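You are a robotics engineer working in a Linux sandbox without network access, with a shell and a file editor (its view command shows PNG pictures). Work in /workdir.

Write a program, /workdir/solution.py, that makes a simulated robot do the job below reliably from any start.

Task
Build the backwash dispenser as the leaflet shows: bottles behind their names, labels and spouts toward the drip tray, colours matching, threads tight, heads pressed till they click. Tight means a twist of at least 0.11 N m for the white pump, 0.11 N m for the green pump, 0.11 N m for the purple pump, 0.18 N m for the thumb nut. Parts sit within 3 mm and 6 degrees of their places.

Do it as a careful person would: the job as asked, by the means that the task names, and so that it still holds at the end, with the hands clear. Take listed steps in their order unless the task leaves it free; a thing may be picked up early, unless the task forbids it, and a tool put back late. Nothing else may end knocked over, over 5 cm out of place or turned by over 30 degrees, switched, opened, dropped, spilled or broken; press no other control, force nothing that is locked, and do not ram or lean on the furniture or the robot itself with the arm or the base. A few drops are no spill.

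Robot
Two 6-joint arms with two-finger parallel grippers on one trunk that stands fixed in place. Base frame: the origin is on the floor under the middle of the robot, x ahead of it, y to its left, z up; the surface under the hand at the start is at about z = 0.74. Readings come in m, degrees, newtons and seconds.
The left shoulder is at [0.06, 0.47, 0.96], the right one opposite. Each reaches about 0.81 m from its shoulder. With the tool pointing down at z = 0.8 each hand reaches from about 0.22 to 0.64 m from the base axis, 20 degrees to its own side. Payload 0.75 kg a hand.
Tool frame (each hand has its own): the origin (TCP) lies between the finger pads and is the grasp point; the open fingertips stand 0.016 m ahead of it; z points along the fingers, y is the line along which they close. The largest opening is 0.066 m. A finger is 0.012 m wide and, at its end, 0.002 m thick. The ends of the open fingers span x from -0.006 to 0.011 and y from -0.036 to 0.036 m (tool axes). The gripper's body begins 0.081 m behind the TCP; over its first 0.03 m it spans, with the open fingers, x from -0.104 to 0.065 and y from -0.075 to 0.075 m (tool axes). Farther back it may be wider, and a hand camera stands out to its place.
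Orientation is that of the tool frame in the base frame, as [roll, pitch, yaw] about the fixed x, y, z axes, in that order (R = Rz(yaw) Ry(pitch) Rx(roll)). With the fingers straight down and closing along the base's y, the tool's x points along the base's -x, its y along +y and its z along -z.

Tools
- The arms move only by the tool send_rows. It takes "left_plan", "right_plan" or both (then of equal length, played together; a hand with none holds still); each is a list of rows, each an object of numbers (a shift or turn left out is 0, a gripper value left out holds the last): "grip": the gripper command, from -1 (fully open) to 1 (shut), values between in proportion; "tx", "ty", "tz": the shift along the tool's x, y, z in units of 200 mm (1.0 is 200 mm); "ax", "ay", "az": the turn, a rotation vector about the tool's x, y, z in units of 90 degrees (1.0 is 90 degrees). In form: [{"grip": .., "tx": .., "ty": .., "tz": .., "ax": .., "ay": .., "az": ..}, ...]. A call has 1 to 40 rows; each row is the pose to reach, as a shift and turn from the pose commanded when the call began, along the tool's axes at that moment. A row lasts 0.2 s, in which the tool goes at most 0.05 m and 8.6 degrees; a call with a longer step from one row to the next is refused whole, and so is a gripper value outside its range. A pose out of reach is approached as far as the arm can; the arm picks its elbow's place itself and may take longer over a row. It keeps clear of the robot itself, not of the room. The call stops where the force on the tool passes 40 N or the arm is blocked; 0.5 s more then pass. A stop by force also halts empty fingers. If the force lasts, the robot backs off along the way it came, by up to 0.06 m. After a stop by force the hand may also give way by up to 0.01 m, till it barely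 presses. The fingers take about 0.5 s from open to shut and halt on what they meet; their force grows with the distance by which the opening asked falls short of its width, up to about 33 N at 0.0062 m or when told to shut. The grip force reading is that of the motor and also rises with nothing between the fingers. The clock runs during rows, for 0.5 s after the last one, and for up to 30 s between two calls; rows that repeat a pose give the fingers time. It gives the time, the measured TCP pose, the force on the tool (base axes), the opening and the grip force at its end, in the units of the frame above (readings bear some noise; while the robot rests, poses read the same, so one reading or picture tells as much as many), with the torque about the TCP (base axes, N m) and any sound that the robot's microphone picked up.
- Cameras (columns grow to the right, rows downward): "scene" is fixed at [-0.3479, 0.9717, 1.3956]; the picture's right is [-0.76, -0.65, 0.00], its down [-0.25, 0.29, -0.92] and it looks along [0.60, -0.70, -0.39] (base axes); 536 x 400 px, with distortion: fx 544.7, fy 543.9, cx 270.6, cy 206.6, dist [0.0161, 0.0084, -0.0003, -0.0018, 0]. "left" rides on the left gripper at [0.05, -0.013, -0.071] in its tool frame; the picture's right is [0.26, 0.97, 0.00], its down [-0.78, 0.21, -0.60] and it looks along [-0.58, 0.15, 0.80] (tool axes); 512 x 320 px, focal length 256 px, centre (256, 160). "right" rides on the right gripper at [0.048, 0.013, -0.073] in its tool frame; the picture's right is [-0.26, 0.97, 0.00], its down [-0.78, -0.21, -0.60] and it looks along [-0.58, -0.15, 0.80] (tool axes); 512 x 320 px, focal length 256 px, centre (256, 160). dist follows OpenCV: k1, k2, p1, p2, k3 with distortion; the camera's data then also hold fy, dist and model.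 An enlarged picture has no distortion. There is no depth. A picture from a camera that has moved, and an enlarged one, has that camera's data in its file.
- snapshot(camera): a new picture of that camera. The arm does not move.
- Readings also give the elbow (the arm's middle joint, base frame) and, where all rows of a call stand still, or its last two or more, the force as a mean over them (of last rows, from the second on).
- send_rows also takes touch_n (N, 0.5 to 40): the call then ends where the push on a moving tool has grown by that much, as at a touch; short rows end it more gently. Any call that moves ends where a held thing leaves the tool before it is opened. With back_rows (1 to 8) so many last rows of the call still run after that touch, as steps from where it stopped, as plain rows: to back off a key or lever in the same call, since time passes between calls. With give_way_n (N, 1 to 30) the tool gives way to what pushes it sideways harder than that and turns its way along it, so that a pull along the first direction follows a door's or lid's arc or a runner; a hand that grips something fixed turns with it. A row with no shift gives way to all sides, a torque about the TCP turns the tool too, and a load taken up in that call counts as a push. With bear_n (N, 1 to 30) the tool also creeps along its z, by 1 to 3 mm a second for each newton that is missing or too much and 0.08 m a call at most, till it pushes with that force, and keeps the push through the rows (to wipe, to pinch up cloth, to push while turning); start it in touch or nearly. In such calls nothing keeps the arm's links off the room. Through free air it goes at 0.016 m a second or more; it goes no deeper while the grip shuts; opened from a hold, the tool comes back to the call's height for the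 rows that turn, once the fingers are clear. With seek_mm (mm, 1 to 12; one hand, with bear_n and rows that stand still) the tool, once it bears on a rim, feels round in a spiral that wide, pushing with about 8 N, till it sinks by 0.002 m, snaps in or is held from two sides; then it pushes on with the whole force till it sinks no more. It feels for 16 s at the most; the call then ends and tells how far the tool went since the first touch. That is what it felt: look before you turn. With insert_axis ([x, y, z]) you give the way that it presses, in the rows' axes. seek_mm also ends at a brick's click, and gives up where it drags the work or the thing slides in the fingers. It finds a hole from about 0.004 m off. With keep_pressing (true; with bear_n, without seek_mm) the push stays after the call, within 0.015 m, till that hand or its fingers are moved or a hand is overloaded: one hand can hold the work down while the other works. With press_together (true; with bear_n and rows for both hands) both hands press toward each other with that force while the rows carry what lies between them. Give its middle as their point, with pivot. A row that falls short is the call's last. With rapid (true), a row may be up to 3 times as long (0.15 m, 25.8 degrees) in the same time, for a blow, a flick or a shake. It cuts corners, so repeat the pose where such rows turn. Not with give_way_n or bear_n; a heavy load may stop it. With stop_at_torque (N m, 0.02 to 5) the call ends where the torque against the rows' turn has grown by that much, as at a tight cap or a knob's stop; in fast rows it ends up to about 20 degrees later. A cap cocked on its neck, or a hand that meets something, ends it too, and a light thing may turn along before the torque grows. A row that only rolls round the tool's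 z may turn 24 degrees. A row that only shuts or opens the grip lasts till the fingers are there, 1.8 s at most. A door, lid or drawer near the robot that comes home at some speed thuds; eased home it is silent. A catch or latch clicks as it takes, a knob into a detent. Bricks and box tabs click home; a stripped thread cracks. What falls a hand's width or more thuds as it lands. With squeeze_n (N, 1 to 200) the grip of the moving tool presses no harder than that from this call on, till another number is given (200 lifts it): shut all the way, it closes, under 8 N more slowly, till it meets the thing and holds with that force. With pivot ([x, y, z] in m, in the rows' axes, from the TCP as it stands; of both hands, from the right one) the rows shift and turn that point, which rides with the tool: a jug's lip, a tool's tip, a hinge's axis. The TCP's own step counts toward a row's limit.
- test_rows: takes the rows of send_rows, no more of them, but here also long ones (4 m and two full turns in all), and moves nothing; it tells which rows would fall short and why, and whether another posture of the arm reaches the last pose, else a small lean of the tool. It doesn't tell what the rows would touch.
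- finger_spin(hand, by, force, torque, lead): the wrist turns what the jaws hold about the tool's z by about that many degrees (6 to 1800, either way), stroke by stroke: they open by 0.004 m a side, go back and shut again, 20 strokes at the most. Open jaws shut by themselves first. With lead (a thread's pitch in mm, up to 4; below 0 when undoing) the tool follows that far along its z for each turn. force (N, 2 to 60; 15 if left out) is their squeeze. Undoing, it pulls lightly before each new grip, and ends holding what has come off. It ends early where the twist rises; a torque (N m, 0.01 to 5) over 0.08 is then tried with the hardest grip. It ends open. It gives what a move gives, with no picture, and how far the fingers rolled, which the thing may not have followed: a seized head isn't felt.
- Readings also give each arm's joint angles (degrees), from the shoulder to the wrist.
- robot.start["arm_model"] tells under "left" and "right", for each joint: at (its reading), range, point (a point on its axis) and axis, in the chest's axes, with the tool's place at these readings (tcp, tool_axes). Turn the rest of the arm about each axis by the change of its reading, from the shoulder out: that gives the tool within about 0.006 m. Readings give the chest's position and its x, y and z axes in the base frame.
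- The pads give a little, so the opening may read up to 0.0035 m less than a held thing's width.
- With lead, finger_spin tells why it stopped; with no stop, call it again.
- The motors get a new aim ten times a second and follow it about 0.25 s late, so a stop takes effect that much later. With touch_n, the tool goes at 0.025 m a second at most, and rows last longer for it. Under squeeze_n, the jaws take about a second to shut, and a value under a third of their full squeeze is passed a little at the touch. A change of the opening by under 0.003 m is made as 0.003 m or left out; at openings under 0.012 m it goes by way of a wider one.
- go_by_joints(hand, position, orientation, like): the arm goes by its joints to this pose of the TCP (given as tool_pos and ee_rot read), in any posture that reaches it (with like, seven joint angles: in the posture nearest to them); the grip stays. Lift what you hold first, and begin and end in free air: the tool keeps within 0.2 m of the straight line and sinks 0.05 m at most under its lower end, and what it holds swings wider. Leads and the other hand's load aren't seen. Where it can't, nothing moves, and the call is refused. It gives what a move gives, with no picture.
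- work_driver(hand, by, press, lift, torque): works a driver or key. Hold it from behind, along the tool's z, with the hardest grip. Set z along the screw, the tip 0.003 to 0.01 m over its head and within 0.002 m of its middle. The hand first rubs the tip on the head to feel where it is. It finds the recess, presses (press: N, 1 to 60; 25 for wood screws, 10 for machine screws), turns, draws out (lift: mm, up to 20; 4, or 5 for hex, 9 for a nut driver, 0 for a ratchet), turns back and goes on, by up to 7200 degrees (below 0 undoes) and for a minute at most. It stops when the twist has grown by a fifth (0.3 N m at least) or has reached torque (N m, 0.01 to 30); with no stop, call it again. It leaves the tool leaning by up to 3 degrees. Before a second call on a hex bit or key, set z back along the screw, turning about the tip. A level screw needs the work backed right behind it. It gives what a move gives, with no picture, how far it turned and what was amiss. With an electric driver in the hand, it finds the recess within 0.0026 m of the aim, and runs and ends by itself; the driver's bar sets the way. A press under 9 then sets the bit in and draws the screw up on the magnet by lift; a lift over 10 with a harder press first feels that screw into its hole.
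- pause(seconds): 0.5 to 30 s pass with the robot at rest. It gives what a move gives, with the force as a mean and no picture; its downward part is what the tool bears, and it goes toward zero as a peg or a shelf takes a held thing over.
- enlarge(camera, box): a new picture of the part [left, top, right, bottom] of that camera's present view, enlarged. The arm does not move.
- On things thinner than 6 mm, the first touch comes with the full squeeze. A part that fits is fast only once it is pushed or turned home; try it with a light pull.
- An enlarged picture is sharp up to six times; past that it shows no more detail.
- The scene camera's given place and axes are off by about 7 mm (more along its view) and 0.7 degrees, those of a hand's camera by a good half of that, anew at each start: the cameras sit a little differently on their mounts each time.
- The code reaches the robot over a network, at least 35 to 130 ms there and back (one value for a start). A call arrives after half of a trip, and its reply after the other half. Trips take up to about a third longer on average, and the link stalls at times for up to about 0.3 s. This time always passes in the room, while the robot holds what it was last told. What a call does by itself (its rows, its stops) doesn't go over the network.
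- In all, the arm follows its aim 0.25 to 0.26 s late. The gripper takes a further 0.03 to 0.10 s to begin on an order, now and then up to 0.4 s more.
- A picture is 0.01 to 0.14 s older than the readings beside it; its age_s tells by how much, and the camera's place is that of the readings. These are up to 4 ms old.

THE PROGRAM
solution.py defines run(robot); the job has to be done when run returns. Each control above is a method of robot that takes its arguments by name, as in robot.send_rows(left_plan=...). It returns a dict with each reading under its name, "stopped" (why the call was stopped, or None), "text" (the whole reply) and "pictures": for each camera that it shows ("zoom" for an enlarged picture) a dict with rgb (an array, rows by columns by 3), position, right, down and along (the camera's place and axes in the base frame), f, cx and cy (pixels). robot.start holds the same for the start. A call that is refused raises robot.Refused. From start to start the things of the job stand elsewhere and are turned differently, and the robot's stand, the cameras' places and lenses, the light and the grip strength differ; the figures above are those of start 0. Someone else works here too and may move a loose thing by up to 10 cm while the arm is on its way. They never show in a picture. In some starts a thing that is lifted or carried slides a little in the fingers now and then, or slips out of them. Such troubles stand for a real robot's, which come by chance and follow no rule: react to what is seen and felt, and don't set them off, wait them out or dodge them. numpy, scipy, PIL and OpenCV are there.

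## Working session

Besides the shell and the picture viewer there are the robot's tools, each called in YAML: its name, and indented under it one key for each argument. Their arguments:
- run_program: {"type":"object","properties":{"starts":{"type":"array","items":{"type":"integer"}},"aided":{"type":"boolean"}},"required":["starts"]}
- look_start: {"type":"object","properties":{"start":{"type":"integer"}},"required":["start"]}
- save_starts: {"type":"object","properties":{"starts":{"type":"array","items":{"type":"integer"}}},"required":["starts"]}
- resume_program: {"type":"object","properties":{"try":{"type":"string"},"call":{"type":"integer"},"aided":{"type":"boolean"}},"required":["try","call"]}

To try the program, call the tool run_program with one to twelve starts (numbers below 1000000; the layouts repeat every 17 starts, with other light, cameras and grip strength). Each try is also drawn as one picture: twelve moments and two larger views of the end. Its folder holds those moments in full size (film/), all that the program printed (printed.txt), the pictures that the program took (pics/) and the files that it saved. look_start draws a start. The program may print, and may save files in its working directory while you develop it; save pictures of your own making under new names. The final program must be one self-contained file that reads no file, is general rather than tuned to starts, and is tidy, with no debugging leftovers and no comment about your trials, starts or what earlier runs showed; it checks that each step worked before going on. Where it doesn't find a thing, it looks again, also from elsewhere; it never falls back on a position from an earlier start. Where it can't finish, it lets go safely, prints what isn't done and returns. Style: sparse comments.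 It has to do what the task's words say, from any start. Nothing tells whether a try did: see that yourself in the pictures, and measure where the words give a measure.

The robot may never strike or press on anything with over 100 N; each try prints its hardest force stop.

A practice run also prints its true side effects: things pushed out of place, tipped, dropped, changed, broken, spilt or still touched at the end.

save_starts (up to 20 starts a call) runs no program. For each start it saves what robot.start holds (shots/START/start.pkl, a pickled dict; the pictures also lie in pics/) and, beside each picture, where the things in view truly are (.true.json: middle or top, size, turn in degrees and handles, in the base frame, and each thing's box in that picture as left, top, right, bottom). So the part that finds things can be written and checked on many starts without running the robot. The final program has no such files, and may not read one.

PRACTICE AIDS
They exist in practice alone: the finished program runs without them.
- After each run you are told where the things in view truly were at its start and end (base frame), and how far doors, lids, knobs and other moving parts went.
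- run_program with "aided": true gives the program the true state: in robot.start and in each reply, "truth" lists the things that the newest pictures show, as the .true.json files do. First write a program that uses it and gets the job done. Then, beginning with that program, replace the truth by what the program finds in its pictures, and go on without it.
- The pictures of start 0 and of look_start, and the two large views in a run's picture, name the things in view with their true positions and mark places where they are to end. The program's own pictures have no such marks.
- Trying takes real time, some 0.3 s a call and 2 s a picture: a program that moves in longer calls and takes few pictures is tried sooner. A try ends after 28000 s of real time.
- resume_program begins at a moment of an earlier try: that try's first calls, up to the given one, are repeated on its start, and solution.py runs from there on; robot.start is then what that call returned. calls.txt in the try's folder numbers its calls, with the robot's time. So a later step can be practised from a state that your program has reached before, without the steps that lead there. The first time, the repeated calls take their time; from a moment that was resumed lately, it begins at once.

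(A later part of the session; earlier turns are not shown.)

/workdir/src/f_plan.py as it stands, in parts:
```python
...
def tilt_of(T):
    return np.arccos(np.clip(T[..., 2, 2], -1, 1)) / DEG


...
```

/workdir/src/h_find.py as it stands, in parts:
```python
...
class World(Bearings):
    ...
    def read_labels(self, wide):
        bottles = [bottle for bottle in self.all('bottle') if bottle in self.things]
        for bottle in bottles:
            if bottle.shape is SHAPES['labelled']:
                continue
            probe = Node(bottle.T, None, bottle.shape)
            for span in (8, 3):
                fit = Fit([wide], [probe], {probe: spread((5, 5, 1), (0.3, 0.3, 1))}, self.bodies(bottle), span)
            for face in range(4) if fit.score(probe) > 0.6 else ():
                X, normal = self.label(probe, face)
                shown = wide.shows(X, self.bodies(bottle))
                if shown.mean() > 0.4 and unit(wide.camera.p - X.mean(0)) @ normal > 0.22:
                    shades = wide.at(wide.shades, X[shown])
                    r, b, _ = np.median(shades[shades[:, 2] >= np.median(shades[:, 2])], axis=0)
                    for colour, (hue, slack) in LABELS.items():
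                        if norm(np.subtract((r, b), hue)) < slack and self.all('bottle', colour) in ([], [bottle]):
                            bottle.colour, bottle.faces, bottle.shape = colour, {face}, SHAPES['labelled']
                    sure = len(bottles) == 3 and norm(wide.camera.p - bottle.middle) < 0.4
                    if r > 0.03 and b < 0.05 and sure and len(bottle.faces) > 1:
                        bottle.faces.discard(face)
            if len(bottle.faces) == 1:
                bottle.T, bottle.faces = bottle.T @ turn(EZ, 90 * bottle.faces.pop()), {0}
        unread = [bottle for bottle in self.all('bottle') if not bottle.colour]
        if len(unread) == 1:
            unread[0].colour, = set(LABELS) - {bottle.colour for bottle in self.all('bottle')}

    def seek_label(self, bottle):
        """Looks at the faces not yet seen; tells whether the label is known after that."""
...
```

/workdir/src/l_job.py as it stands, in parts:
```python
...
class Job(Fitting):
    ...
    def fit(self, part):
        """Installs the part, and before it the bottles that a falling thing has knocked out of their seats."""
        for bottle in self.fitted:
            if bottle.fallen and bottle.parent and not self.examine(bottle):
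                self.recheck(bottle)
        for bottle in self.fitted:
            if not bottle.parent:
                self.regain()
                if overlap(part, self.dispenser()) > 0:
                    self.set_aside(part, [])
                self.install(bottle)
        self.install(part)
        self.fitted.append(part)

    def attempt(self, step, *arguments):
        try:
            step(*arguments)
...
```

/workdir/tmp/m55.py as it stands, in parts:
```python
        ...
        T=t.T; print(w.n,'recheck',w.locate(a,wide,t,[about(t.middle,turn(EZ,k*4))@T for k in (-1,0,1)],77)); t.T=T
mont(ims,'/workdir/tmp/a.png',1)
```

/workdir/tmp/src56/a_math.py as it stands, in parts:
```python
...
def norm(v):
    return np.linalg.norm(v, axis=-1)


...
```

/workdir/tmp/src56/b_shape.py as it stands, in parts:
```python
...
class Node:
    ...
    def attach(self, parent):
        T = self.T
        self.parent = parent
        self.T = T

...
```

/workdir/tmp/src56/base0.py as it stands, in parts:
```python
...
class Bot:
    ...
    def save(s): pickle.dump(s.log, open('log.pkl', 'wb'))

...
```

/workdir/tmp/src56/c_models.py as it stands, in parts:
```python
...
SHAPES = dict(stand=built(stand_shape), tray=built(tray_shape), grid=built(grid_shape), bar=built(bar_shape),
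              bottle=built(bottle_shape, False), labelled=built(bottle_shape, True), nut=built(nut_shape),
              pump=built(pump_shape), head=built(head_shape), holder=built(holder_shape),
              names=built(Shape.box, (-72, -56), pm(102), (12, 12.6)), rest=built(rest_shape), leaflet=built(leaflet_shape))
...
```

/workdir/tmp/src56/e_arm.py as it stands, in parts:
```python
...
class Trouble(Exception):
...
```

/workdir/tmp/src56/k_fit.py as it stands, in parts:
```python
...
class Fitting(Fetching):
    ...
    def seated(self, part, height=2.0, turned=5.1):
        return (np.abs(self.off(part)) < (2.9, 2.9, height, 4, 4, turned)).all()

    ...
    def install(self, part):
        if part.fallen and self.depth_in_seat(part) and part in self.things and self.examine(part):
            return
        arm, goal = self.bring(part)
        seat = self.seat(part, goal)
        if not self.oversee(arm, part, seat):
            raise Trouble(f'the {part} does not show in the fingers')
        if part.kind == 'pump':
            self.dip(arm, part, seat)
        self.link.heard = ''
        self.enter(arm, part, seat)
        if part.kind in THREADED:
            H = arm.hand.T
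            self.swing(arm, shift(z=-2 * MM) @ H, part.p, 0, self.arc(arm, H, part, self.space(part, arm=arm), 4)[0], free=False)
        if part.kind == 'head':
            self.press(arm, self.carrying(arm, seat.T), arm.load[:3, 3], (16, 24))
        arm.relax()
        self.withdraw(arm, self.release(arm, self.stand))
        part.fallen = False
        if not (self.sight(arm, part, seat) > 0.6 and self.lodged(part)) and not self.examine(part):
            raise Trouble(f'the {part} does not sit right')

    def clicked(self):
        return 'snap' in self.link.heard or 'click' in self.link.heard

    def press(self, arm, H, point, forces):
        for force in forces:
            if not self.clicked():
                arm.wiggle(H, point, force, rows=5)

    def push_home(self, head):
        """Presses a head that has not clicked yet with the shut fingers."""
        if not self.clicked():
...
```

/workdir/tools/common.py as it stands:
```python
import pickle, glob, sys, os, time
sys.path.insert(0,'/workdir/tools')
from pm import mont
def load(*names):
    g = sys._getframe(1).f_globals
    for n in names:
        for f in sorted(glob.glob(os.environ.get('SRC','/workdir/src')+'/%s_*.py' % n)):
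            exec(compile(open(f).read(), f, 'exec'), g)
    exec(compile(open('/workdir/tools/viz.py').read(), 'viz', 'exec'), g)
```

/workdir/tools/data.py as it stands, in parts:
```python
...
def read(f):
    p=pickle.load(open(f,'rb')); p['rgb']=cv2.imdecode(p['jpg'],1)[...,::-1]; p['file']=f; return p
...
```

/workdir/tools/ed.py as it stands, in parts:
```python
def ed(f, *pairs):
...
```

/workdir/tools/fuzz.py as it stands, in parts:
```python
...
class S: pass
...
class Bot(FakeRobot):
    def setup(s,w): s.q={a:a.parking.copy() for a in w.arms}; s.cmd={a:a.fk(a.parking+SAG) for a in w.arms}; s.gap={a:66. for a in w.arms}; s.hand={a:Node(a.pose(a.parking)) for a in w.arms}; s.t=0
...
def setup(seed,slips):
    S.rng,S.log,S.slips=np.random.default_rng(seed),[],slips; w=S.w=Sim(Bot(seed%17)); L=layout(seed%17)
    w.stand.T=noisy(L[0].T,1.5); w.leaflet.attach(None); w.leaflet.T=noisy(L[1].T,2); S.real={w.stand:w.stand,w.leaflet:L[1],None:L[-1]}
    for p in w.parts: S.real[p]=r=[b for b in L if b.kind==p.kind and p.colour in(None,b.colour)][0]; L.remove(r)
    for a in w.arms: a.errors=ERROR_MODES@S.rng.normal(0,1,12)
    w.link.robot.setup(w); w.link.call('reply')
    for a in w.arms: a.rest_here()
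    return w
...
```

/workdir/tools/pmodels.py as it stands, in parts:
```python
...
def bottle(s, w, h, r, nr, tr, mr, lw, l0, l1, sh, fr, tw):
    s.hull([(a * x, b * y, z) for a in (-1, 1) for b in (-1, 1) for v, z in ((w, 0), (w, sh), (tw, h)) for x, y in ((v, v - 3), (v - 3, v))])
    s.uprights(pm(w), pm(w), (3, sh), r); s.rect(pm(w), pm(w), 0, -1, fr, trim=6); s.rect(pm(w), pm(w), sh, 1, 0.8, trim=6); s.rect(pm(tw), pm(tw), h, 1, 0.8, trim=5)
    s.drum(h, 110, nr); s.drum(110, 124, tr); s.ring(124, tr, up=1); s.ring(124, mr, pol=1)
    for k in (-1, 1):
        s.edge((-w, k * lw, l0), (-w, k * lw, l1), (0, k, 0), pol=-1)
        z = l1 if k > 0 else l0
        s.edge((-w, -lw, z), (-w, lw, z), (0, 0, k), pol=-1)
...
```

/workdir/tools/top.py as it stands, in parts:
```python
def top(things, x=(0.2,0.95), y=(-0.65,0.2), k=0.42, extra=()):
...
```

```bash
cd /workdir && cat src/f_plan.py
```

```text
# ---------------------------------------------------------------- planning

PAD = 3.5       # mm from the TCP to the middle of the pads, along the tool's x
LET_GO = 9      # mm by which the fingers open to let go
TRUNK = 0.178, 0.95     # x and z of the robot's own crossbeam
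STRIDE = np.array([1.5, 1.5, 2, 4, 4, 6])       # degrees of each joint that move the hand about as far
MAKESHIFT = 2   # the cost of a grasp that only serves to fetch a pump


def pinch(point, R, depth):
    return shift(*np.array(point) * MM) @ R @ shift(-PAD * MM, 0, -depth * MM)


@functools.lru_cache
def grasps(kind):
    """Hand poses in the part's frame, the widths held, the openings to come with, and the costs."""
    out = []

    def around(z, width, depth, most, cost=0, spare=18):
        for azimuth, tilt in itertools.product(range(0, 360, 10), np.arange(-most, most + 1, 7.5)):
            out.append((pinch((0, 0, z), pointing(azimuth, tilt), depth), width, width + spare, cost))

    def across(z, width, depth, places, skews=(0,), cost=0):
        for y, azimuth, tilt, skew in itertools.product(both(places), (90, -90), range(-55, 56, 5), both(skews)):
            out.append((pinch((0, y, z), turn(EY, skew) @ pointing(azimuth, tilt), depth), width, width + 16,
                        (y / 45) ** 2 + (skew / 7) ** 2 + cost))

    def endwise(y, z, width, depth, cost):
        for place, azimuth, tilt in itertools.product(pm(y), (0, 180), range(-50, 51, 5)):
            out.append((pinch((0, place, z), pointing(azimuth, tilt), depth), width, width + 16, cost))

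    def both(values):
        return sorted({*values, *np.negative(values)})

    if kind == 'pump':
        around(11, 33.4, 8, 142.5, spare=14)
        for z, width in ((-13, 15), (-50, 5.4), (-70, 5.4), (-88, 5.4)):
            around(z, width, 12, 142.5, MAKESHIFT + abs(z) / 40, spare=14)
        for azimuth, side in itertools.product(range(0, 360, 5), (90, -90)):
            out.append((pinch((0, 0, 9.7), pointing(azimuth, 90, side), 24.5), 19.4, 32, MAKESHIFT))
    elif kind == 'holder':
        for y, z, side, tilt, roll in itertools.product(pm(90.6), (40, 50, 60), pm(1), range(40, 81, 5), (0, 180)):
            out.append((pinch((-12 * side, y, z), pointing(0, tilt * side, roll), 5), 7.4, 26, 0))
    elif kind == 'tray':
        across(13, 46, 10, (0, 25, 50, 75))
        across(16, 46, 11, (0, 25), cost=1.5)
        endwise(103.7, 12, 2.5, 11, 4)
    elif kind == 'grid':
        across(23, 14, 8, (35,))
        endwise(35, 23, 24, 8, 1.5)
    elif kind == 'bar':
        across(4, 42, 6, (0, 35, 52), (0, 5, 10))
        across(5.8, 42, 13, (0, 35, 52), cost=1)
        for y, side, aside, roll in itertools.product(both((25, 35, 45)), pm(1), range(-40, 41, 10), pm(90)):
            out.append((pinch((12 * side, y, 4), pointing(aside, -90 * side, roll), 7), 8, 24, 8))
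    elif kind == 'bottle':
        around(112, 24.6, 4, 75)
        for z, azimuth, tilt in itertools.product((45, 72), range(0, 360, 90), np.arange(-135, 136, 7.5)):
            out.append((pinch((0, 0, z), pointing(azimuth, tilt), 10), 52, WIDEST, 5))
        for azimuth, tilt in itertools.product(range(0, 360, 90), range(90, 271, 5)):      # only to drag it by its foot
            out.append((pinch((0, 0, 12), pointing(azimuth, tilt), 10), 52, WIDEST, np.inf))
    elif kind == 'nut':
        around(12, 27, 9, 60)
        around(9, 27, 11, 150, 6)
    else:
        around(13, 25.6, 8, 60)
        out = [(G, width, gap, 5 * G[0, 1] ** 4) for G, width, gap, _ in out]       # fingers clear of the spout
        around(6, 21.8, 11, 150, 6)
    return [np.array(column) for column in zip(*out)]


def tilt_of(T):
    return np.arccos(np.clip(T[..., 2, 2], -1, 1)) / DEG


class Space:
    """The things that a hand has to keep clear of."""

    def __init__(self, bodies, bounds, floor=TABLE):
        self.X = np.vstack([apply(b.T, b.shape.points) for b in bodies]).astype(np.float32)
        self.X = self.X[self.X[:, 2] > TABLE + 3 * MM]
        self.bounds, self.floor, self.known = bounds, floor, {}

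    def room(self, shape, T, far=0.03):
        """The shape's distance from things, from walls and from the table, in mm."""
        C = apply(T, shape.corners)
        lo, hi = C.min(0), C.max(0)
        X = self.X[self.X[:, 2] > lo[2] - far]
        X = (X[((X > lo - far) & (X < hi + far)).all(1)] - T[:3, 3]) @ T[:3, :3]
        X = X[((X > shape.lo - far) & (X < shape.hi + far)).all(1)]
        walls = lo[1] - self.bounds[0], self.bounds[1] - hi[1], max(lo[::2] - TRUNK)
        return np.minimum([shape.distance(X).min() if len(X) else far, min(walls), lo[2] - self.floor], far) / MM

    def hand_room(self, arm, T, gap):
        key = (arm.side, gap, (T[:3] * 2000).round().astype(int).tobytes())
            self.known[key] = min(self.room(hand_shape(gap, arm.side), T) + (0, 0, 3))

    def way_out(self, arm, T, gap, length=0.055):
        """The cost of the best straight way between T and free air, and its far end."""
        best = np.inf, None
        here = self.hand_room(arm, T, gap)
        for up in (0.0, 1.0, 5.0) if here > 1 else ():
            way = [shift(*unit(up * EZ - T[:3, 2]) * length * s) @ T for s in (0.15, 0.35, 0.65, 1)]
            cost = strain(arm.joints(way)).max() / 2 + 0.02 * up
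            if cost < best[0]:
                room = min(here, *[self.hand_room(arm, W, gap) - 1.5 * i for i, W in enumerate(way)])
                cost += (max(8 - room, 0) / 3.5) ** 2 + max(3.5 - room, 0) ** 2 if room > 1 else np.inf
                if cost < best[0]:
                    best = cost, way[-1]
                if room >= min(here, 8):
                    break
        return best

    def travel_room(self, arm, q, gap):
        T = arm.pose(q)
        room = self.room(hand_shape(gap, arm.side), T)
        return np.minimum(room, self.room(arm.held.shape, T @ arm.load)) if arm.held else room

    def roomiest(self, arm, T, gap, enough, shifts):
        """Of some straight moves from T, the first that has enough room, or else the least cramped."""
        def ease(d):
            Q = arm.joints([shift(*s * d) @ T for s in (0, 0.15, 0.35, 0.65, 1)])
            room = [min(*self.travel_room(arm, q, gap)[:2], enough) for q in Q[1:]]
            return Q[:, 2].min() > 24 and np.abs(np.diff(Q, axis=0)).max() < 40, round(min(room) + np.mean(room))
        return max(shifts, key=ease)

    def ways(self, arm, goal):
        """Ever more roundabout ways to the goal."""
        def raised(q, height):
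            T = arm.pose(q)
            inward = unit((arm.shoulder - T[:3, 3]) * (1, 1, 0))
            Q = arm.joints([shift(*height * EZ + back * inward) @ T for back in (0, 0.03, 0.06, 0.1, 0.15)])
            cost = strain(Q) + 0.3 * np.arange(5) + np.abs(Q - q).max(1) / 60
            return Q[cost.argmin()] if cost.min() < np.inf else q - (0, 110 * height, 0, 0, 0, 0)
        yield [goal]
        heights = np.array([arm.pose(q)[2, 3] for q in (arm.q, goal)])
        for height in (0.04, 0.08, 0.13, 0.2):
            yield [raised((arm.q + goal) / 2, height), goal]
            a, b = map(raised, (arm.q, goal), heights.max() + height - 0.04 - heights)
            yield [a, b, goal]
            yield [a, raised((a + b) / 2, 0.06), b, goal]

    def maze(self, arm, goal, clear, slack):
        """Grows trees of free steps from both ends till they meet, and cuts the corners of that way."""
        chance, trees = np.random.default_rng(len(self.X)), ([[arm.q]], [[goal]])
        for k in range(1200):
            ours, theirs = trees[k % 2], trees[1 - k % 2]
            aim = chance.dirichlet(np.ones(3)) @ (arm.q, goal, arm.parking) + chance.normal(0, 8 * STRIDE)
            way = min(ours, key=lambda way: norm((way[-1] - aim) / STRIDE)) if k % 4 < 2 else ours[chance.integers(len(ours))]
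            q = way[-1] + unit(unit((aim - way[-1]) / STRIDE) + chance.normal(0, 0.4, 6)) * STRIDE * chance.uniform(1, 8)
            q = arm.bearing(q, arm.load_at(q), slack / 2) if slack < 180 else q
            if possible(q) and clear(way[-1], q):
                ours.append(way + [q])
                back = min(theirs, key=lambda way: norm((way[-1] - q) / STRIDE))
                if clear(q, back[-1]):
                    way = ours[-1] + back[::-1] if k % 2 == 0 else back + ours[-1][::-1]
                    for i in range(len(way) - 2, 0, -1):
                        if clear(way[i - 1], way[i + 1]):
                            del way[i]
                    return way[1:]

    def low_ways(self, arm, goal):
        """Ways that take a load round things and raise it only near the higher end, the lowest first."""
        A, B = arm.load_at(arm.q), arm.load_at(goal)
        aside, low, corners = unit(np.cross(B - A, EZ)), min(A[2], B[2]), []
        for s, d, z in itertools.product((0.15, 0.4, 0.65, 0.85, 1), np.arange(-4, 5) * 0.045, (0, 0.03)):
            C = np.r_[(A + s * (B - A) + d * aside)[:2], low + z]
            corners.append([C] + [np.r_[C[:2], B[2]]] * int(B[2] > C[2] + 0.02))

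        def legs(corners):
            X = np.array([A, *corners, B])
            return norm(np.diff(X, axis=0)), (X[1:, 2] + X[:-1, 2]) / 2 - TABLE
        for X in sorted([[]] + corners, key=lambda X: legs(X)[0] @ legs(X)[1] ** 2 * (1 + 0.05 * len(X))):
            shares = np.cumsum(legs(X)[0]) / (legs(X)[0].sum() + 1e-9)
            yield [arm.bearing(arm.q + s * (goal - arm.q), C, 180 if tilt_of(arm.held.T) > 25 else 10)
                   for s, C in zip(shares, X)] + [goal]

    def steadied(self, arm, way, slack):
        """The way, changed so that what the hand holds goes low and straight and tilts by at most some degrees."""
        X, out = np.array([arm.load_at(q) for q in [arm.q] + way]), [arm.q]
        X[:, 2] = np.minimum(X[:, 2], max(X[0, 2], X[-1, 2], TABLE + 0.25) + 0.01)
        for a, b, A, B in zip([arm.q] + way, way, X, X[1:]):
            shares = np.linspace(0, 1, 4 + int(np.abs(b - a).max() / 25))[1:]
            out += [arm.bearing(a + s * (b - a), A + s * (B - A), slack) for s in shares]
        return out[1:-1] + way[-1:] if possible(np.array(out[1:-1])) and np.abs(np.diff(out, axis=0)).max() < 70 else None

    def route(self, arm, goal, gap, edge):
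        """Joint postures that lead to the goal through free air; loads go low, level and well in from the bench's edge."""
        poses = arm.pose(arm.q), arm.pose(goal)
        ends = [(T[:3, 3], self.travel_room(arm, q, gap) - 2) for T, q in zip(poses, (arm.q, goal))]

        def inland(T):
            return edge(apply(T @ arm.load, arm.held.shape.middle)) if arm.held else 1

        def clear(a, b):
            n = int(np.abs((b - a) / STRIDE).max() * max(8 / wanted, 1)) + 1
            for s in sorted(range(1, n + 1), key=lambda i: -(i & -i)):
                q = a + (b - a) * s / n
                T = arm.pose(q)
                need = np.min([room + (wanted - room) * min(norm(T[:3, 3] - p) / 0.1, 1) for p, room in ends], axis=0)
                if (inland(T) < margin or (self.travel_room(arm, q, gap) < need).any()
                        or arm.held and tilt_of(T @ arm.load) > slacks[-1] + 15):
                    return False
            return True
        slacks, margin = [180], min(0.13, *map(inland, poses)) - 0.02
        if arm.held and max(tilt_of(T @ arm.load) for T in poses) < 25:
            slacks = [10, 30] + [180] * (arm.held.kind != 'bottle')
        stages = [(self.low_ways, 16, margin), (self.ways, 25, margin), (self.ways, 10, margin), (self.ways, 10, -1)]
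        for source, wanted, margin in stages[not arm.held:]:
            for plain in source(arm, goal):
                ways = [self.steadied(arm, plain, slack) for slack in slacks] if arm.held else []
                for way in filter(None, ways + [plain] * (180 in slacks and source == self.ways)):
                    if all(clear(a, b) for a, b in zip([arm.q] + way, way)):
                        return way
        for wanted in (15, 8, 3):
            if way := self.maze(arm, goal, clear, slacks[-1]):
                return way
        raise Trouble(f'the {arm.name} arm finds no free way')


class Move:
    def __init__(self, cost, arm, grasp, width, gap, goal):
        self.cost, self.arm, self.grasp, self.width, self.gap, self.goal = cost, arm, grasp, width, gap, goal
        self.then = None


@functools.lru_cache
def usable_grasps(kind):
    def clear(G, width, gap, _):
        X = apply(inv(G), SHAPES[kind].points)
        return (hand_shape(int(gap), 1).distance(X).min() > 0.8 * MM
                and finger_shape(round(width + 4)).distance(X).min() > 0.5 * MM)
    ok = np.array([clear(*grasp) for grasp in zip(*grasps(kind))])
    return [column[ok] for column in grasps(kind)]


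class Planner:
    """Chooses arms and grasps that take a part to one of its goal poses, by way of the table if need be."""

    def __init__(self, arms, part, space):
        self.arms, self.part, self.space = arms, part, space
        self.G, self.width, self.gap, self.cost = usable_grasps(part.kind)
        for arm in arms:
            if arm.held is part:
                self.arms, self.G = [arm], inv(arm.load)[None]
                self.width, self.gap, self.cost = np.array([[arm.width], [arm.width + LET_GO], [0]])

    def reach(self, arm, poses, rise):
        """Cost of each grasp at each pose, and up to some height over it, for the arm alone."""
        if len(poses) > 40:
            return np.vstack([self.reach(arm, poses[i:i + 40], rise) for i in range(0, len(poses), 40)])
        H = np.array(poses)[:, None] @ self.G
        lean = 180 - tilt_of(H)
        cost = (lean / 50) ** 2 + (H[..., 2, 1] / 0.35) ** 2
        corners = np.array([(-97, 0, -84), (67, 0, -79), (0, 77, -73), (0, -77, -73)]) * MM
        ok = (lean < 95) & (np.abs(H[..., 2, 1]) < 0.75) & ((H[..., 2, :3] @ corners.T).min(-1) + H[..., 2, 3] > TABLE)
        ok &= H[..., 2, 3] + 0.0156 * H[..., 2, 2] - np.abs(H[..., 2, 1]) * self.gap * MM / 2 > TABLE
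        if self.part.kind == 'pump' and tilt_of(poses[0]) < 30:
            ok &= (self.cost < MAKESHIFT) & (lean > 25)
        Q = arm.joints([shift(z=s * rise) @ H[ok] for s in (0, 0.5, 1)])
        cost[~ok] = np.inf
        cost[ok] += strain(Q).max(0) + np.where(np.ptp(Q, axis=0).max(1) < 70, 0, np.inf)
        return cost

    def crowding(self, arm, pose, i, leaving=False):
        return self.space.way_out(arm, pose @ self.G[i], int(self.width[i] + LET_GO if leaving else self.gap[i]))[0]

    def table(self, starts, goals, rise):
        """Lower bounds on the cost, by arm, start, goal and grasp."""
        return np.array([self.reach(arm, starts, 0.04)[:, None] + self.reach(arm, goals, rise) + self.cost
                         for arm in self.arms])

    def easiest(self, poses, rise=0.04, extra=0.0):
        """The least cost of having the hand on the part in one of these poses, and the hand's body there."""
        bound = np.array([self.reach(arm, poses, rise) for arm in self.arms]) + self.cost + np.reshape(extra, (-1, 1))
        best = np.inf, None
        for k in np.argsort(bound, axis=None)[:1500]:
            a, g, i = np.unravel_index(k, bound.shape)
            if bound[a, g, i] >= best[0] - 0.2:
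                break
            hand = Node(poses[g] @ self.G[i], None, hand_shape(int(self.gap[i]), self.arms[a].side))
            best = min(best, (bound[a, g, i] + self.crowding(self.arms[a], poses[g], i), hand), key=lambda b: b[0])
        return best

    def direct(self, start, goals, rise, limit=np.inf, extra=0.0):
        bound = self.table([start], goals, rise)[:, 0] + np.reshape(extra, (-1, 1))
        best = None
        for k in np.argsort(bound, axis=None)[:3000]:
            a, g, i = np.unravel_index(k, bound.shape)
            cost = bound[a, g, i]
            if cost >= limit:
                break
            if tilt_of(start) < 25:
                cost += ((np.diff(self.arms[a].joints([start, goals[g]] @ self.G[i]), axis=0)[0, 3:] / (120, 120, 240)) ** 2).sum()
            if cost < limit:
                cost += self.crowding(self.arms[a], start, i)
            if cost < limit:
                cost += self.crowding(self.arms[a], goals[g], i, True)
            if cost < limit:
                best, limit = Move(cost, self.arms[a], self.G[i], self.width[i], int(self.gap[i]), goals[g]), cost - 0.2
        return best

    def along(self, way):
        """A grasp that serves all along a way."""
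        best = None
        for arm in self.arms:
            bound = self.reach(arm, way, 0).max(0)
            bound[np.abs(np.diff(arm.joints(np.array(way)[:, None] @ self.G), axis=0)).max((0, 2)) > 60] = np.inf
            for i in np.argsort(bound):
                if bound[i] >= (best.cost if best else np.inf):
                    break
                cost = bound[i] + max(self.crowding(arm, T, i) for T in way)
                if cost < (best.cost if best else np.inf):
                    best = Move(cost, arm, self.G[i], self.width[i], int(self.gap[i]), way[-1])
        return best

    def relay(self, start, stops, extra, goals, rise, limit=np.inf):
        """The first of two moves, to the best of the stops on the table."""
        drops = [shift(z=5 * MM * (self.part.kind == 'bar')) @ T for T in stops]
        at_stop = [np.array([self.reach(arm, poses, 0.04) for arm in self.arms]) for poses in (drops, stops)]
        ends = [np.array([self.reach(arm, poses, height).min(0) + self.cost for arm in self.arms])
                for poses, height in (([start], 0.04), (goals, rise))]
        for (a, arm), i in itertools.product(enumerate(self.arms), range(len(self.G))):
            if ends[0][a, i] < np.inf:
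                ends[0][a, i] += self.crowding(arm, start, i)
        first, second = [(at + end[:, None]).min((0, 2)) for at, end in zip(at_stop, ends)]
        bound, best = first + second + extra, None
        for tried, k in enumerate(np.argsort(bound)[:150]):
            if bound[k] >= limit or (best and tried > 25):
                break
            there = self.direct(start, [drops[k]], 0.04, limit - extra[k] - second[k])
            on = there and self.direct(stops[k], goals, rise, limit - extra[k] - there.cost)
            if on:
                best, best.then, best.goal = there, on, stops[k]
                best.cost += on.cost + extra[k]
                limit = best.cost - 0.2
        return best
```

```bash
cd /workdir && cat tools/hs.sh tools/heights.py && cat tools/fz.sh && tail -30 tmp/hs.txt
```

```text
cd /workdir; export OMP_NUM_THREADS=1 OPENBLAS_NUM_THREADS=1; rm -f /tmp/h[0-9]*.pkl
seq ${1:-0} ${2:-16} | xargs -P2 -n1 python tools/heights.py 2>&1 | sort -n > tmp/hs.txt
python - <<'F'
import glob,pickle,numpy as np
R=[r for f in glob.glob('/tmp/h[0-9]*.pkl') for r in pickle.load(open(f,'rb'))]
for k in dict.fromkeys(r[0] for r in R):
    A=np.array([r[1:5] for r in R if r[0]==k]); print(k,len(A),'length %.0f mean h %.0f, share of carries over 100 mm %.2f'%(A[:,2].sum(),A[:,0]@A[:,2]/A[:,2].sum(),(A[:,1]>100).mean()))
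F
"""heights.py seeds: carry heights in the kinematic sim (kind mean/max height mm, length cm, least inland cm)"""
import sys; argv=sys.argv; __name__='x'; exec(open('/workdir/tools/fuzz.py').read())
_route=Space.route; R=[]
def route(sp,arm,goal,gap,edge):
    way=_route(sp,arm,goal,gap,edge)
    if arm.held:
        P=[arm.pose(a+s*(b-a))@arm.load for a,b in zip([arm.q]+way,way) for s in np.linspace(0,1,5)]; sh=arm.held.shape
        X=np.array([apply(T,sh.middle) for T in P]); h=np.array([apply(T,sh.corners)[:,2].min()-TABLE for T in P])[1:]*1000
        d=np.maximum(norm(np.diff(X,axis=0)),[norm(rvec(inv(A)@B))*.3 for A,B in zip(P,P[1:])])
        if d.sum()>.04: R.append((arm.held.kind,d@h/d.sum(),h.max(),d.sum()*100,edge(X).min()*100,(arm.held.colour or ' ')[0]))
    return way
Space.route=route
_agenda=Job.agenda
def agenda(w):
    for step in _agenda(w):
        if os.environ.get('UPTO','drawing') in step[0]: return
        yield step
Job.agenda=agenda
for seed in map(int,argv[1:]):
    R.clear(); w=setup(seed,0); w.build()
    builtins.print(seed%17,' '.join('%s%s %.0f/%.0f l%.0f i%.0f;'%(r[5].strip(),r[0][:3],*r[1:5]) for r in R if r[0]!='pump' or 'UPTO' in os.environ),'|',' '.join(l for l in S.log if 'HIT' in l or 'roub' in l or 'Not' in l)[:150],flush=True)
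    pickle.dump(R,open('/tmp/h%d.pkl'%seed,'wb'))
# fz.sh slips from to -> tmp/fz.txt
cd /workdir; export OMP_NUM_THREADS=1 OPENBLAS_NUM_THREADS=1; rm -rf /tmp/fzsrc; cp -r src /tmp/fzsrc; export SRC=/tmp/fzsrc
seq $2 $3 | xargs -P2 -n1 python tools/fuzz.py $1 > tmp/fz.txt 2>&1
0 tra 46/49 l20 i9; gri 41/49 l20 i8; gri 50/56 l13 i12; pbot 41/50 l24 i12; pbot 67/79 l24 i12; gbot 72/125 l128 i6; wbot 55/72 l39 i21; | 
1 tra 48/49 l19 i11; gri 51/56 l23 i7; gri 43/52 l13 i12; gri 50/56 l13 i12; pbot 65/80 l35 i16; gbot 57/72 l38 i12; wbot 67/79 l30 i14; | 
2 tra 48/50 l17 i14; gri 48/56 l42 i4; pbot 41/49 l19 i12; pbot 67/79 l22 i12; gbot 145/162 l67 i16; wbot 68/80 l29 i20; | 
3 tra 47/50 l16 i13; gri 50/56 l23 i2; pbot 67/80 l30 i14; gbot 39/49 l46 i11; gbot 65/75 l35 i12; wbot 68/80 l37 i19; | 
4 tra 43/49 l22 i11; gri 121/173 l40 i10; pbot 41/49 l16 i12; pbot 67/80 l24 i12; gbot 144/162 l65 i18; wbot 68/80 l30 i19; | 
5 tra 45/48 l23 i7; gri 53/56 l21 i8; pbot 62/72 l35 i22; gbot 62/72 l53 i12; wbot 56/72 l36 i19; | 
6 tra 45/49 l22 i9; gri 51/56 l23 i6; pbot 67/80 l30 i16; gbot 146/164 l71 i12; wbot 67/77 l40 i17; | 
7 tra 61/75 l25 i9; gri 183/216 l125 i9; pbot 41/49 l39 i12; pbot 67/77 l24 i12; gbot 146/162 l82 i16; wbot 55/72 l40 i20; | 
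8 tra 43/47 l17 i12; gri 129/146 l104 i8; pbot 65/80 l33 i18; gbot 149/162 l107 i16; wbot 68/80 l29 i20; | 
9 tra 48/49 l20 i9; gri 51/56 l21 i9; pbot 65/80 l32 i19; gbot 69/78 l63 i14; wbot 68/80 l29 i19; | 
10 tra 47/50 l22 i10; gri 38/56 l99 i8; wbot 137/163 l42 i17; gbot 65/76 l63 i9; pbot 54/69 l29 i12; pbot 67/80 l19 i12; | 
11 tra 47/49 l18 i11; gri 48/56 l29 i10; pbot 40/49 l49 i12; pbot 66/76 l28 i12; gbot 131/140 l129 i10; gbot 67/80 l23 i12; wbot 67/79 l37 i18; | 
12 tra 45/49 l19 i10; gri 50/56 l16 i12; wbot 58/72 l41 i14; gbot 142/162 l59 i23; pbot 41/49 l26 i15; pbot 50/72 l80 i15; | 
13 tra 48/49 l17 i9; gri 66/78 l33 i8; pbot 65/78 l30 i19; gbot 60/72 l56 i10; wbot 65/76 l62 i20; | 
14 tra 47/50 l21 i10; gri 33/56 l84 i6; pbot 41/49 l17 i12; pbot 67/79 l24 i12; gbot 144/162 l66 i17; wbot 68/80 l39 i18; | 
15 tra 48/50 l20 i11; gri 50/56 l25 i8; pbot 42/49 l29 i12; pbot 67/80 l20 i12; gbot 56/72 l43 i14; wbot 53/72 l50 i17; | 
16 tra 48/50 l22 i8; gri 152/205 l63 i11; pbot 38/49 l31 i12; pbot 62/75 l51 i12; wbot 69/80 l27 i9; gbot 97/162 l102 i19; | 
```

```bash
cd /workdir && cat tools/fuzz.py | head -120; cat tools/top.py; cat tools/ed.py
```

```text
"""fuzz.py slips seeds...: the whole Job on a kinematic robot with perfect sight"""
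import sys,traceback,builtins; sys.path.insert(0,'/workdir/tools')
from common import *; load(*'abcdefghijkl'); exec(open('/workdir/tools/data.py').read()); exec(open('/workdir/tools/top.py').read())
class S: pass
def ev(s):
    if not S.log or S.log[-1]!=s: S.log.append(s)
    if os.environ.get('V'): builtins.print(s,flush=True)
def print(s):
    tb=sys.exc_info()[2]
    if tb and sys.exc_info()[0] is not Trouble: raise
    ev('['+s.replace('Trouble: the ','').replace('Trouble: ','')[:70]+(' <'+'<'.join(f.name for f in traceback.extract_tb(tb)[::-1][:5] if f.name!='attempt') if tb and 'slipped' not in s else '')+']')
    if os.environ.get('STOP') and os.environ['STOP'] in s: S.tb=tb; raise KeyboardInterrupt
def short(p): return p.kind[:3]+(p.colour or ' ')[0].strip().upper()
def free_at(r,skip=()):
    return S.w.inland(r.middle)>.02 and max(overlap(r,b) for b in S.real.values() if b is not r and b.kind not in skip)<0
def fall(part):
    r=S.real[part]; r.attach(None); T=r.T; h=apply(T,r.shape.corners)[:,2].min()-TABLE; m=r.middle; r.fallen=True
    if norm((r.p-S.w.place(part)[:3,3])[:2])<.005 and tilt_of(T)<6: r.T=min(S.w.goals(part),key=lambda G:norm(rvec(inv(G)@T))); r.attach(S.w.stand); return
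    for k in range(500):
        R=restings(r); R=R[:2] if r.kind=='pump' else R[1:] if r.kind=='bar' else R
        low=h<.06 and r.kind!='pump' and tilt_of(T)<25 and S.rng.random()<.7
        r.T=flat(*m[:2]+S.rng.normal(0,.005+.2*h+k*.0005,2),TABLE,yaw_of(T)+S.rng.normal(0,10+k if low or r.kind in('tray','grid','bar') else 200))@R[0 if low else S.rng.integers(len(R))]
        if free_at(r): break
        if r.kind not in ('tray','grid','bar') and free_at(r,['stand']) and (np.abs(apply(inv(S.w.stand.T),r.middle)[:2])<(.06,.11)).all():
            r.T=shift(z=.021)@r.T
            if free_at(r): break
    ev('DROP %s %s t%.0f'%(short(part),(r.middle*1000).round().astype(int),tilt_of(r.T)))
class Bot(FakeRobot):
    def setup(s,w): s.q={a:a.parking.copy() for a in w.arms}; s.cmd={a:a.fk(a.parking+SAG) for a in w.arms}; s.gap={a:66. for a in w.arms}; s.hand={a:Node(a.pose(a.parking)) for a in w.arms}; s.t=0
    def reply(s,stopped=None,text=''):
        r=dict(stopped=stopped,text=text); s.t+=.6
        if s.t>6000: raise RuntimeError('endless')
        for a,q in s.q.items():
            T=a.fk(q); r.update({a.name+'_'+k:v for k,v in dict(tool_pos=T[:3,3],ee_rot=Rotation.from_matrix(T[:3,:3]).as_euler('xyz',degrees=True),finger_gap=s.gap[a]*MM,contact_force=(0,0,0),wrist_torque=(0,0,.5)).items()})
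        return r
    def go_by_joints(s,hand,position,orientation,like):
        a=S.w.arms[hand=='right']; s.q[a]=a.ik(frame(Rotation.from_euler('xyz',orientation,degrees=True).as_matrix(),position)); s.cmd[a]=a.fk(s.q[a]+SAG); s.hand[a].rel=a.pose(s.q[a]); return s.reply()
    def send_rows(s,left_plan=None,right_plan=None,**o):
        w=S.w; a=w.arms[left_plan is None]; rows=left_plan or right_plan; C=s.cmd[a]; text=''; stack=[f.name for f in traceback.extract_stack()]
        held=a.held and S.real[a.held].parent is s.hand[a] and S.real[a.held]
        if 'grip' in rows[0]:
            g=(1-rows[0]['grip'])*33
            if g<s.gap[a] and 'reach_for' not in stack:
                P=np.array([(x,y,z) for x in(-1,3.5,8) for z in(-10,0,4,8,12,15)+(24.5,)*(s.gap[a]==32) for y in np.arange(-s.gap[a]/2,s.gap[a]/2,.3)]); X=apply(s.hand[a].T,P*MM)
                y=P[np.any([b.shape.distance(apply(inv(b.T),X))<=0 for b in S.real.values() if norm(b.middle-X[0])<b.shape.radius+.07]+[X[:,0]<0],axis=0),1]
                if len(y): g=max(g,S.width-1 if 'take' in stack else np.ptp(y)-.5)
            s.gap[a]=g
        for row in rows:
            T=s.cmd[a]=C@untwist(np.array([row[k] for k in('tx','ty','tz','ax','ay','az')])*np.repeat([.2,np.pi/2],3)); q=a.ik(T); s.t+=.2
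            if norm((a.fk(q)-T)[:3,3])>.001 or q[1]>70 or q[4]>125 or np.abs(q-SAG-s.q[a]).max()>100: text='out of reach'; ev('reach%s'%q.round()); break
            q=np.clip(s.q[a],q-SAG-PLAY,q-SAG+PLAY); moved=np.abs(q-s.q[a]).max(); s.q[a]=q; H=s.hand[a].rel=a.pose(s.q[a])
            for shape,X in [(hand_shape(round(s.gap[a]),a.side),H)]+([(held.shape,held.T)] if held and 'travel' in stack else []):
                for b in S.real.values():
                    if b is not held and not('swing' in stack and norm(b.p-H[:3,3])<.03) and not(b is w.stand and 'haul' in stack) and norm(b.middle-apply(X,shape.middle))<b.shape.radius+shape.radius:
                        P=apply(inv(X)@b.T,b.shape.points); P=P[((P>shape.lo)&(P<shape.hi)).all(1)]
                        if len(P) and shape.distance(P).min()<-2*MM: ev('HIT %s in %s'%(short(b),'<'.join([n for n in stack[::-1] if n not in('send_rows','call','send','follow','grip','slide')][:3])))
            if 'travel' in stack and apply(H,hand_shape(round(s.gap[a]),a.side).corners)[:,2].min()<TABLE: ev('HIT table')
            if held and held.kind!='holder' and moved>.3 and ('travel' in stack or 'lift' in stack):
                if S.rng.random()<S.slips/420: fall(a.held); s.gap[a]=0; return s.reply('the held thing left the tool')
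                if S.rng.random()<max(S.slips,1)/420: P=shift(PAD*MM,0,.008); held.rel=P@untwist(S.rng.normal(0,1,6)*margins((3,0,3),(0,6,0)))@inv(P)@held.rel; ev('slide')
        return s.reply('torque' if 'stop_at_torque' in o and S.rng.random()<.6 else None,text)
class Pic:
    def __init__(s,a): s.camera=a.camera; s.a=a
    def local(s,X): return apply(inv(s.camera.T),X)
    def share(s,r):
        X=apply(r.T,r.shape.points[::5]); X=X[X[:,2]>np.percentile(X[:,2],40)-1e-6]
        return (s.a.sees(s.local(X))&~hidden(s.camera.p,X,[b for b in S.real.values() if b is not r])&(norm(X-s.camera.p)<.55)).mean()
Arm.picture=lambda a,box=None:Pic(a)
def noisy(T,mm=.7): return shift(*S.rng.normal(0,mm*MM,2))@T@turn(EZ,S.rng.normal(0,mm/2))
class Sim(Job):
    def calibrate(w): pass
    def discover(w,arm,wide):
        for p in w.missing():
            if wide.share(S.real[p])>(.45 if p.kind in('holder','bar') else .6) and S.rng.random()<.8:
                p.T=noisy(S.real[p].T,2); w.things.append(p); w.rough.discard(p)
                if p.kind=='bottle': p.T=p.T@turn(EZ,90*S.rng.integers(4))
        w.read_labels(wide)
    def locate(w,arm,wide,p,poses,reach):
        ok=wide.share(S.real[p])>.5 and norm(S.real[p].middle-p.middle)<reach*MM and angle(p.T[:3,2],S.real[p].T[:3,2])<15
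        if ok: w.copy(p,2); w.rough.discard(p)
        return ok
    def copy(w,p,mm): p.T=noisy(min([S.real[p].T@turn(EZ,a) for a in range(0,360,dict(bottle=90,head=360).get(p.kind,180))],key=lambda T:norm(rvec(inv(T)@p.T))),mm)
    def read_labels(w,wide):
        for b in w.all('bottle'):
            r=S.real[b]
            if b in w.things and b.shape is not SHAPES['labelled'] and norm(b.middle-r.middle)<.01:
                for face in range(4):
                    X,n=w.label(b,face)
                    if (wide.a.sees(wide.local(X))&~hidden(wide.camera.p,X,w.bodies(b))).mean()>.4 and unit(wide.camera.p-X.mean(0))@n>.22:
                        if -n@r.T[:3,0]>.9: b.colour,b.faces,b.shape=r.colour,{face},SHAPES['labelled']
                        elif len(b.faces)>1: b.faces.discard(face)
                if len(b.faces)==1: b.T,b.faces=b.T@turn(EZ,90*b.faces.pop()),{0}
        u=[b for b in w.all('bottle') if not b.colour]
        if len(u)==1: u[0].colour=S.real[u[0]].colour
    def track(w,arm,p,reach):
        ok=norm(S.real[p].middle-p.middle)<(reach+3)*MM and angle(p.T[:3,2],S.real[p].T[:3,2])<12
        if ok: w.copy(p,.3)
        return ok
    def take(w,p,m):
        S.width=m.width; r=S.real[p]
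        if m.cost>9 or m.then or os.environ.get('V'): ev('%s:%s%.0f%s'%(short(p),m.arm.name[0].upper(),m.cost,'>'*bool(m.then)))
        if S.rng.random()<.05 and p.kind not in('holder','bar') and not r.parent and r.middle[2]<.81:
            T=r.T
            for _ in range(30):
                r.T=shift(*S.rng.uniform(-.07,.07,2))@T
                if free_at(r): ev('MOVE %s %s'%(short(p),(r.middle*1000).round().astype(int))); break
            else: r.T=T
        return Job.take(w,p,m)
    def hold(w,arm,p):
        Job.hold(w,arm,p); r=S.real[p]
        for b in S.real.values():
            if p.kind=='holder' and b is not r and rides(b,r): b.attach(r)
        r.attach(w.link.robot.hand[arm])
    def release(w,arm,onto=None):
        p=arm.held; r=S.real[p]
        if r.parent is w.link.robot.hand[arm]:
            r.attach(onto)
            if onto: r.T=flat(*w.place(p)[:3,3],yaw_of(r.T))
            for b in S.real.values():
                if b.parent is r: b.attach(None)
def top(things, x=(0.2,0.95), y=(-0.65,0.2), k=0.42, extra=()):
    im=np.full((int((x[1]-x[0])*1000*k),int((y[1]-y[0])*1000*k),3),235,np.uint8)
    px=lambda X:np.c_[(y[1]-X[:,1])*1000*k,(x[1]-X[:,0])*1000*k]
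    for r in (.6,.7):
        for s in(1,-1): cv2.circle(im,tuple(px(np.array([[.06,.47*s]]))[0].astype(int).tolist()),int(r*1000*k),(190,190,255),1)
    H=[(apply(b.T,h),b) for b in list(things)+list(extra) for h in b.shape.hulls]
    for X,b in sorted(H,key=lambda h:h[0][:,2].max()):
        kind=getattr(b,'kind','')
        c=dict(white=(255,255,255),green=(60,180,60),purple=(160,90,220)).get(b.colour) or dict(nut=(220,170,0),holder=(190,130,60),leaflet=(200,200,200),stand=(90,90,90),tray=(40,40,40)).get(kind,(120,120,160))
        P=cv2.convexHull((px(X)*8).astype(np.int32))
        if kind and not(kind=='holder' and X[:,2].min()>.8): cv2.fillConvexPoly(im,P,c,cv2.LINE_AA,3)
        cv2.polylines(im,[P],True,(0,0,0) if kind else (255,0,0),1,cv2.LINE_AA,3)
    return im
def ed(f, *pairs):
    import glob
    f, = glob.glob('/workdir/src/%s_*.py' % f) if len(f) == 1 else ['/workdir/' + f]
    s = open(f).read()
    for a, b in zip(pairs[::2], pairs[1::2]):
        if isinstance(a, tuple):
            i = s.index(a[0]); j = s.index(a[1], i + 1) if a[1] else len(s); assert s.count(a[0]) == 1, a
            s = s[:i] + b + s[j:]
        else:
            assert s.count(a) == 1, (s.count(a), a)
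            s = s.replace(a, b)
    open(f, 'w').write(s)
```

```bash
cd /workdir && cp -r src tmp/src61 && cat > tmp/ed62.py <<'E'
from ed import ed
ed('h', "sure = len(bottles) == 3 and norm(wide.camera.p - bottle.middle) < 0.4",
   "sure = len(bottles) == 3 and norm(wide.camera.p - bottle.middle) < 0.4 and tilt_of(bottle.T) < 25")
ed('k', """            raise Trouble(f'the {part} does not sit right')
""", """            raise Trouble(f'the {part} does not sit right')

    def check_label(self, bottle):
        \"\"\"Looks at the front of a fitted bottle whose label has been placed only by ruling out the other faces.\"\"\"
        if bottle.shape is not SHAPES['labelled']:
            bottle.faces = {0, 1, 2, 3}
            self.seek_label(bottle)
            if 0 not in bottle.faces or not self.seated(bottle):
                bottle.attach(None)
                raise Trouble(f'the label of the {bottle} is not toward the tray')
            bottle.faces = {0}
""")
ed('l', """        self.install(part)
        self.fitted.append(part)
""", """        self.install(part)
        if part.kind == 'bottle':
            self.check_label(part)
        self.fitted.append(part)
""")
E
PYTHONPATH=tools python tmp/ed62.py
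cat > tmp/m62.py <<'E'
import sys; argv=sys.argv; __name__='x'; exec(open('/workdir/tools/fuzz.py').read())
ims=[]
for seed in (2,4,6,7,8,10,11,12,14,16):
    w=setup(seed,0); im=top(list(S.real.values()),x=(.25,.9),y=(-.65,.5),k=.42); cv2.putText(im,str(seed),(5,20),0,.7,(0,0,0),2); ims.append(im)
from PIL import Image
Image.fromarray(np.vstack([np.hstack(ims[i:i+3]+[ims[0]*0]*(3-len(ims[i:i+3]))) for i in range(0,10,3)])).save('tmp/a.png')
E
python tmp/m62.py
```

```text
(no output)
```

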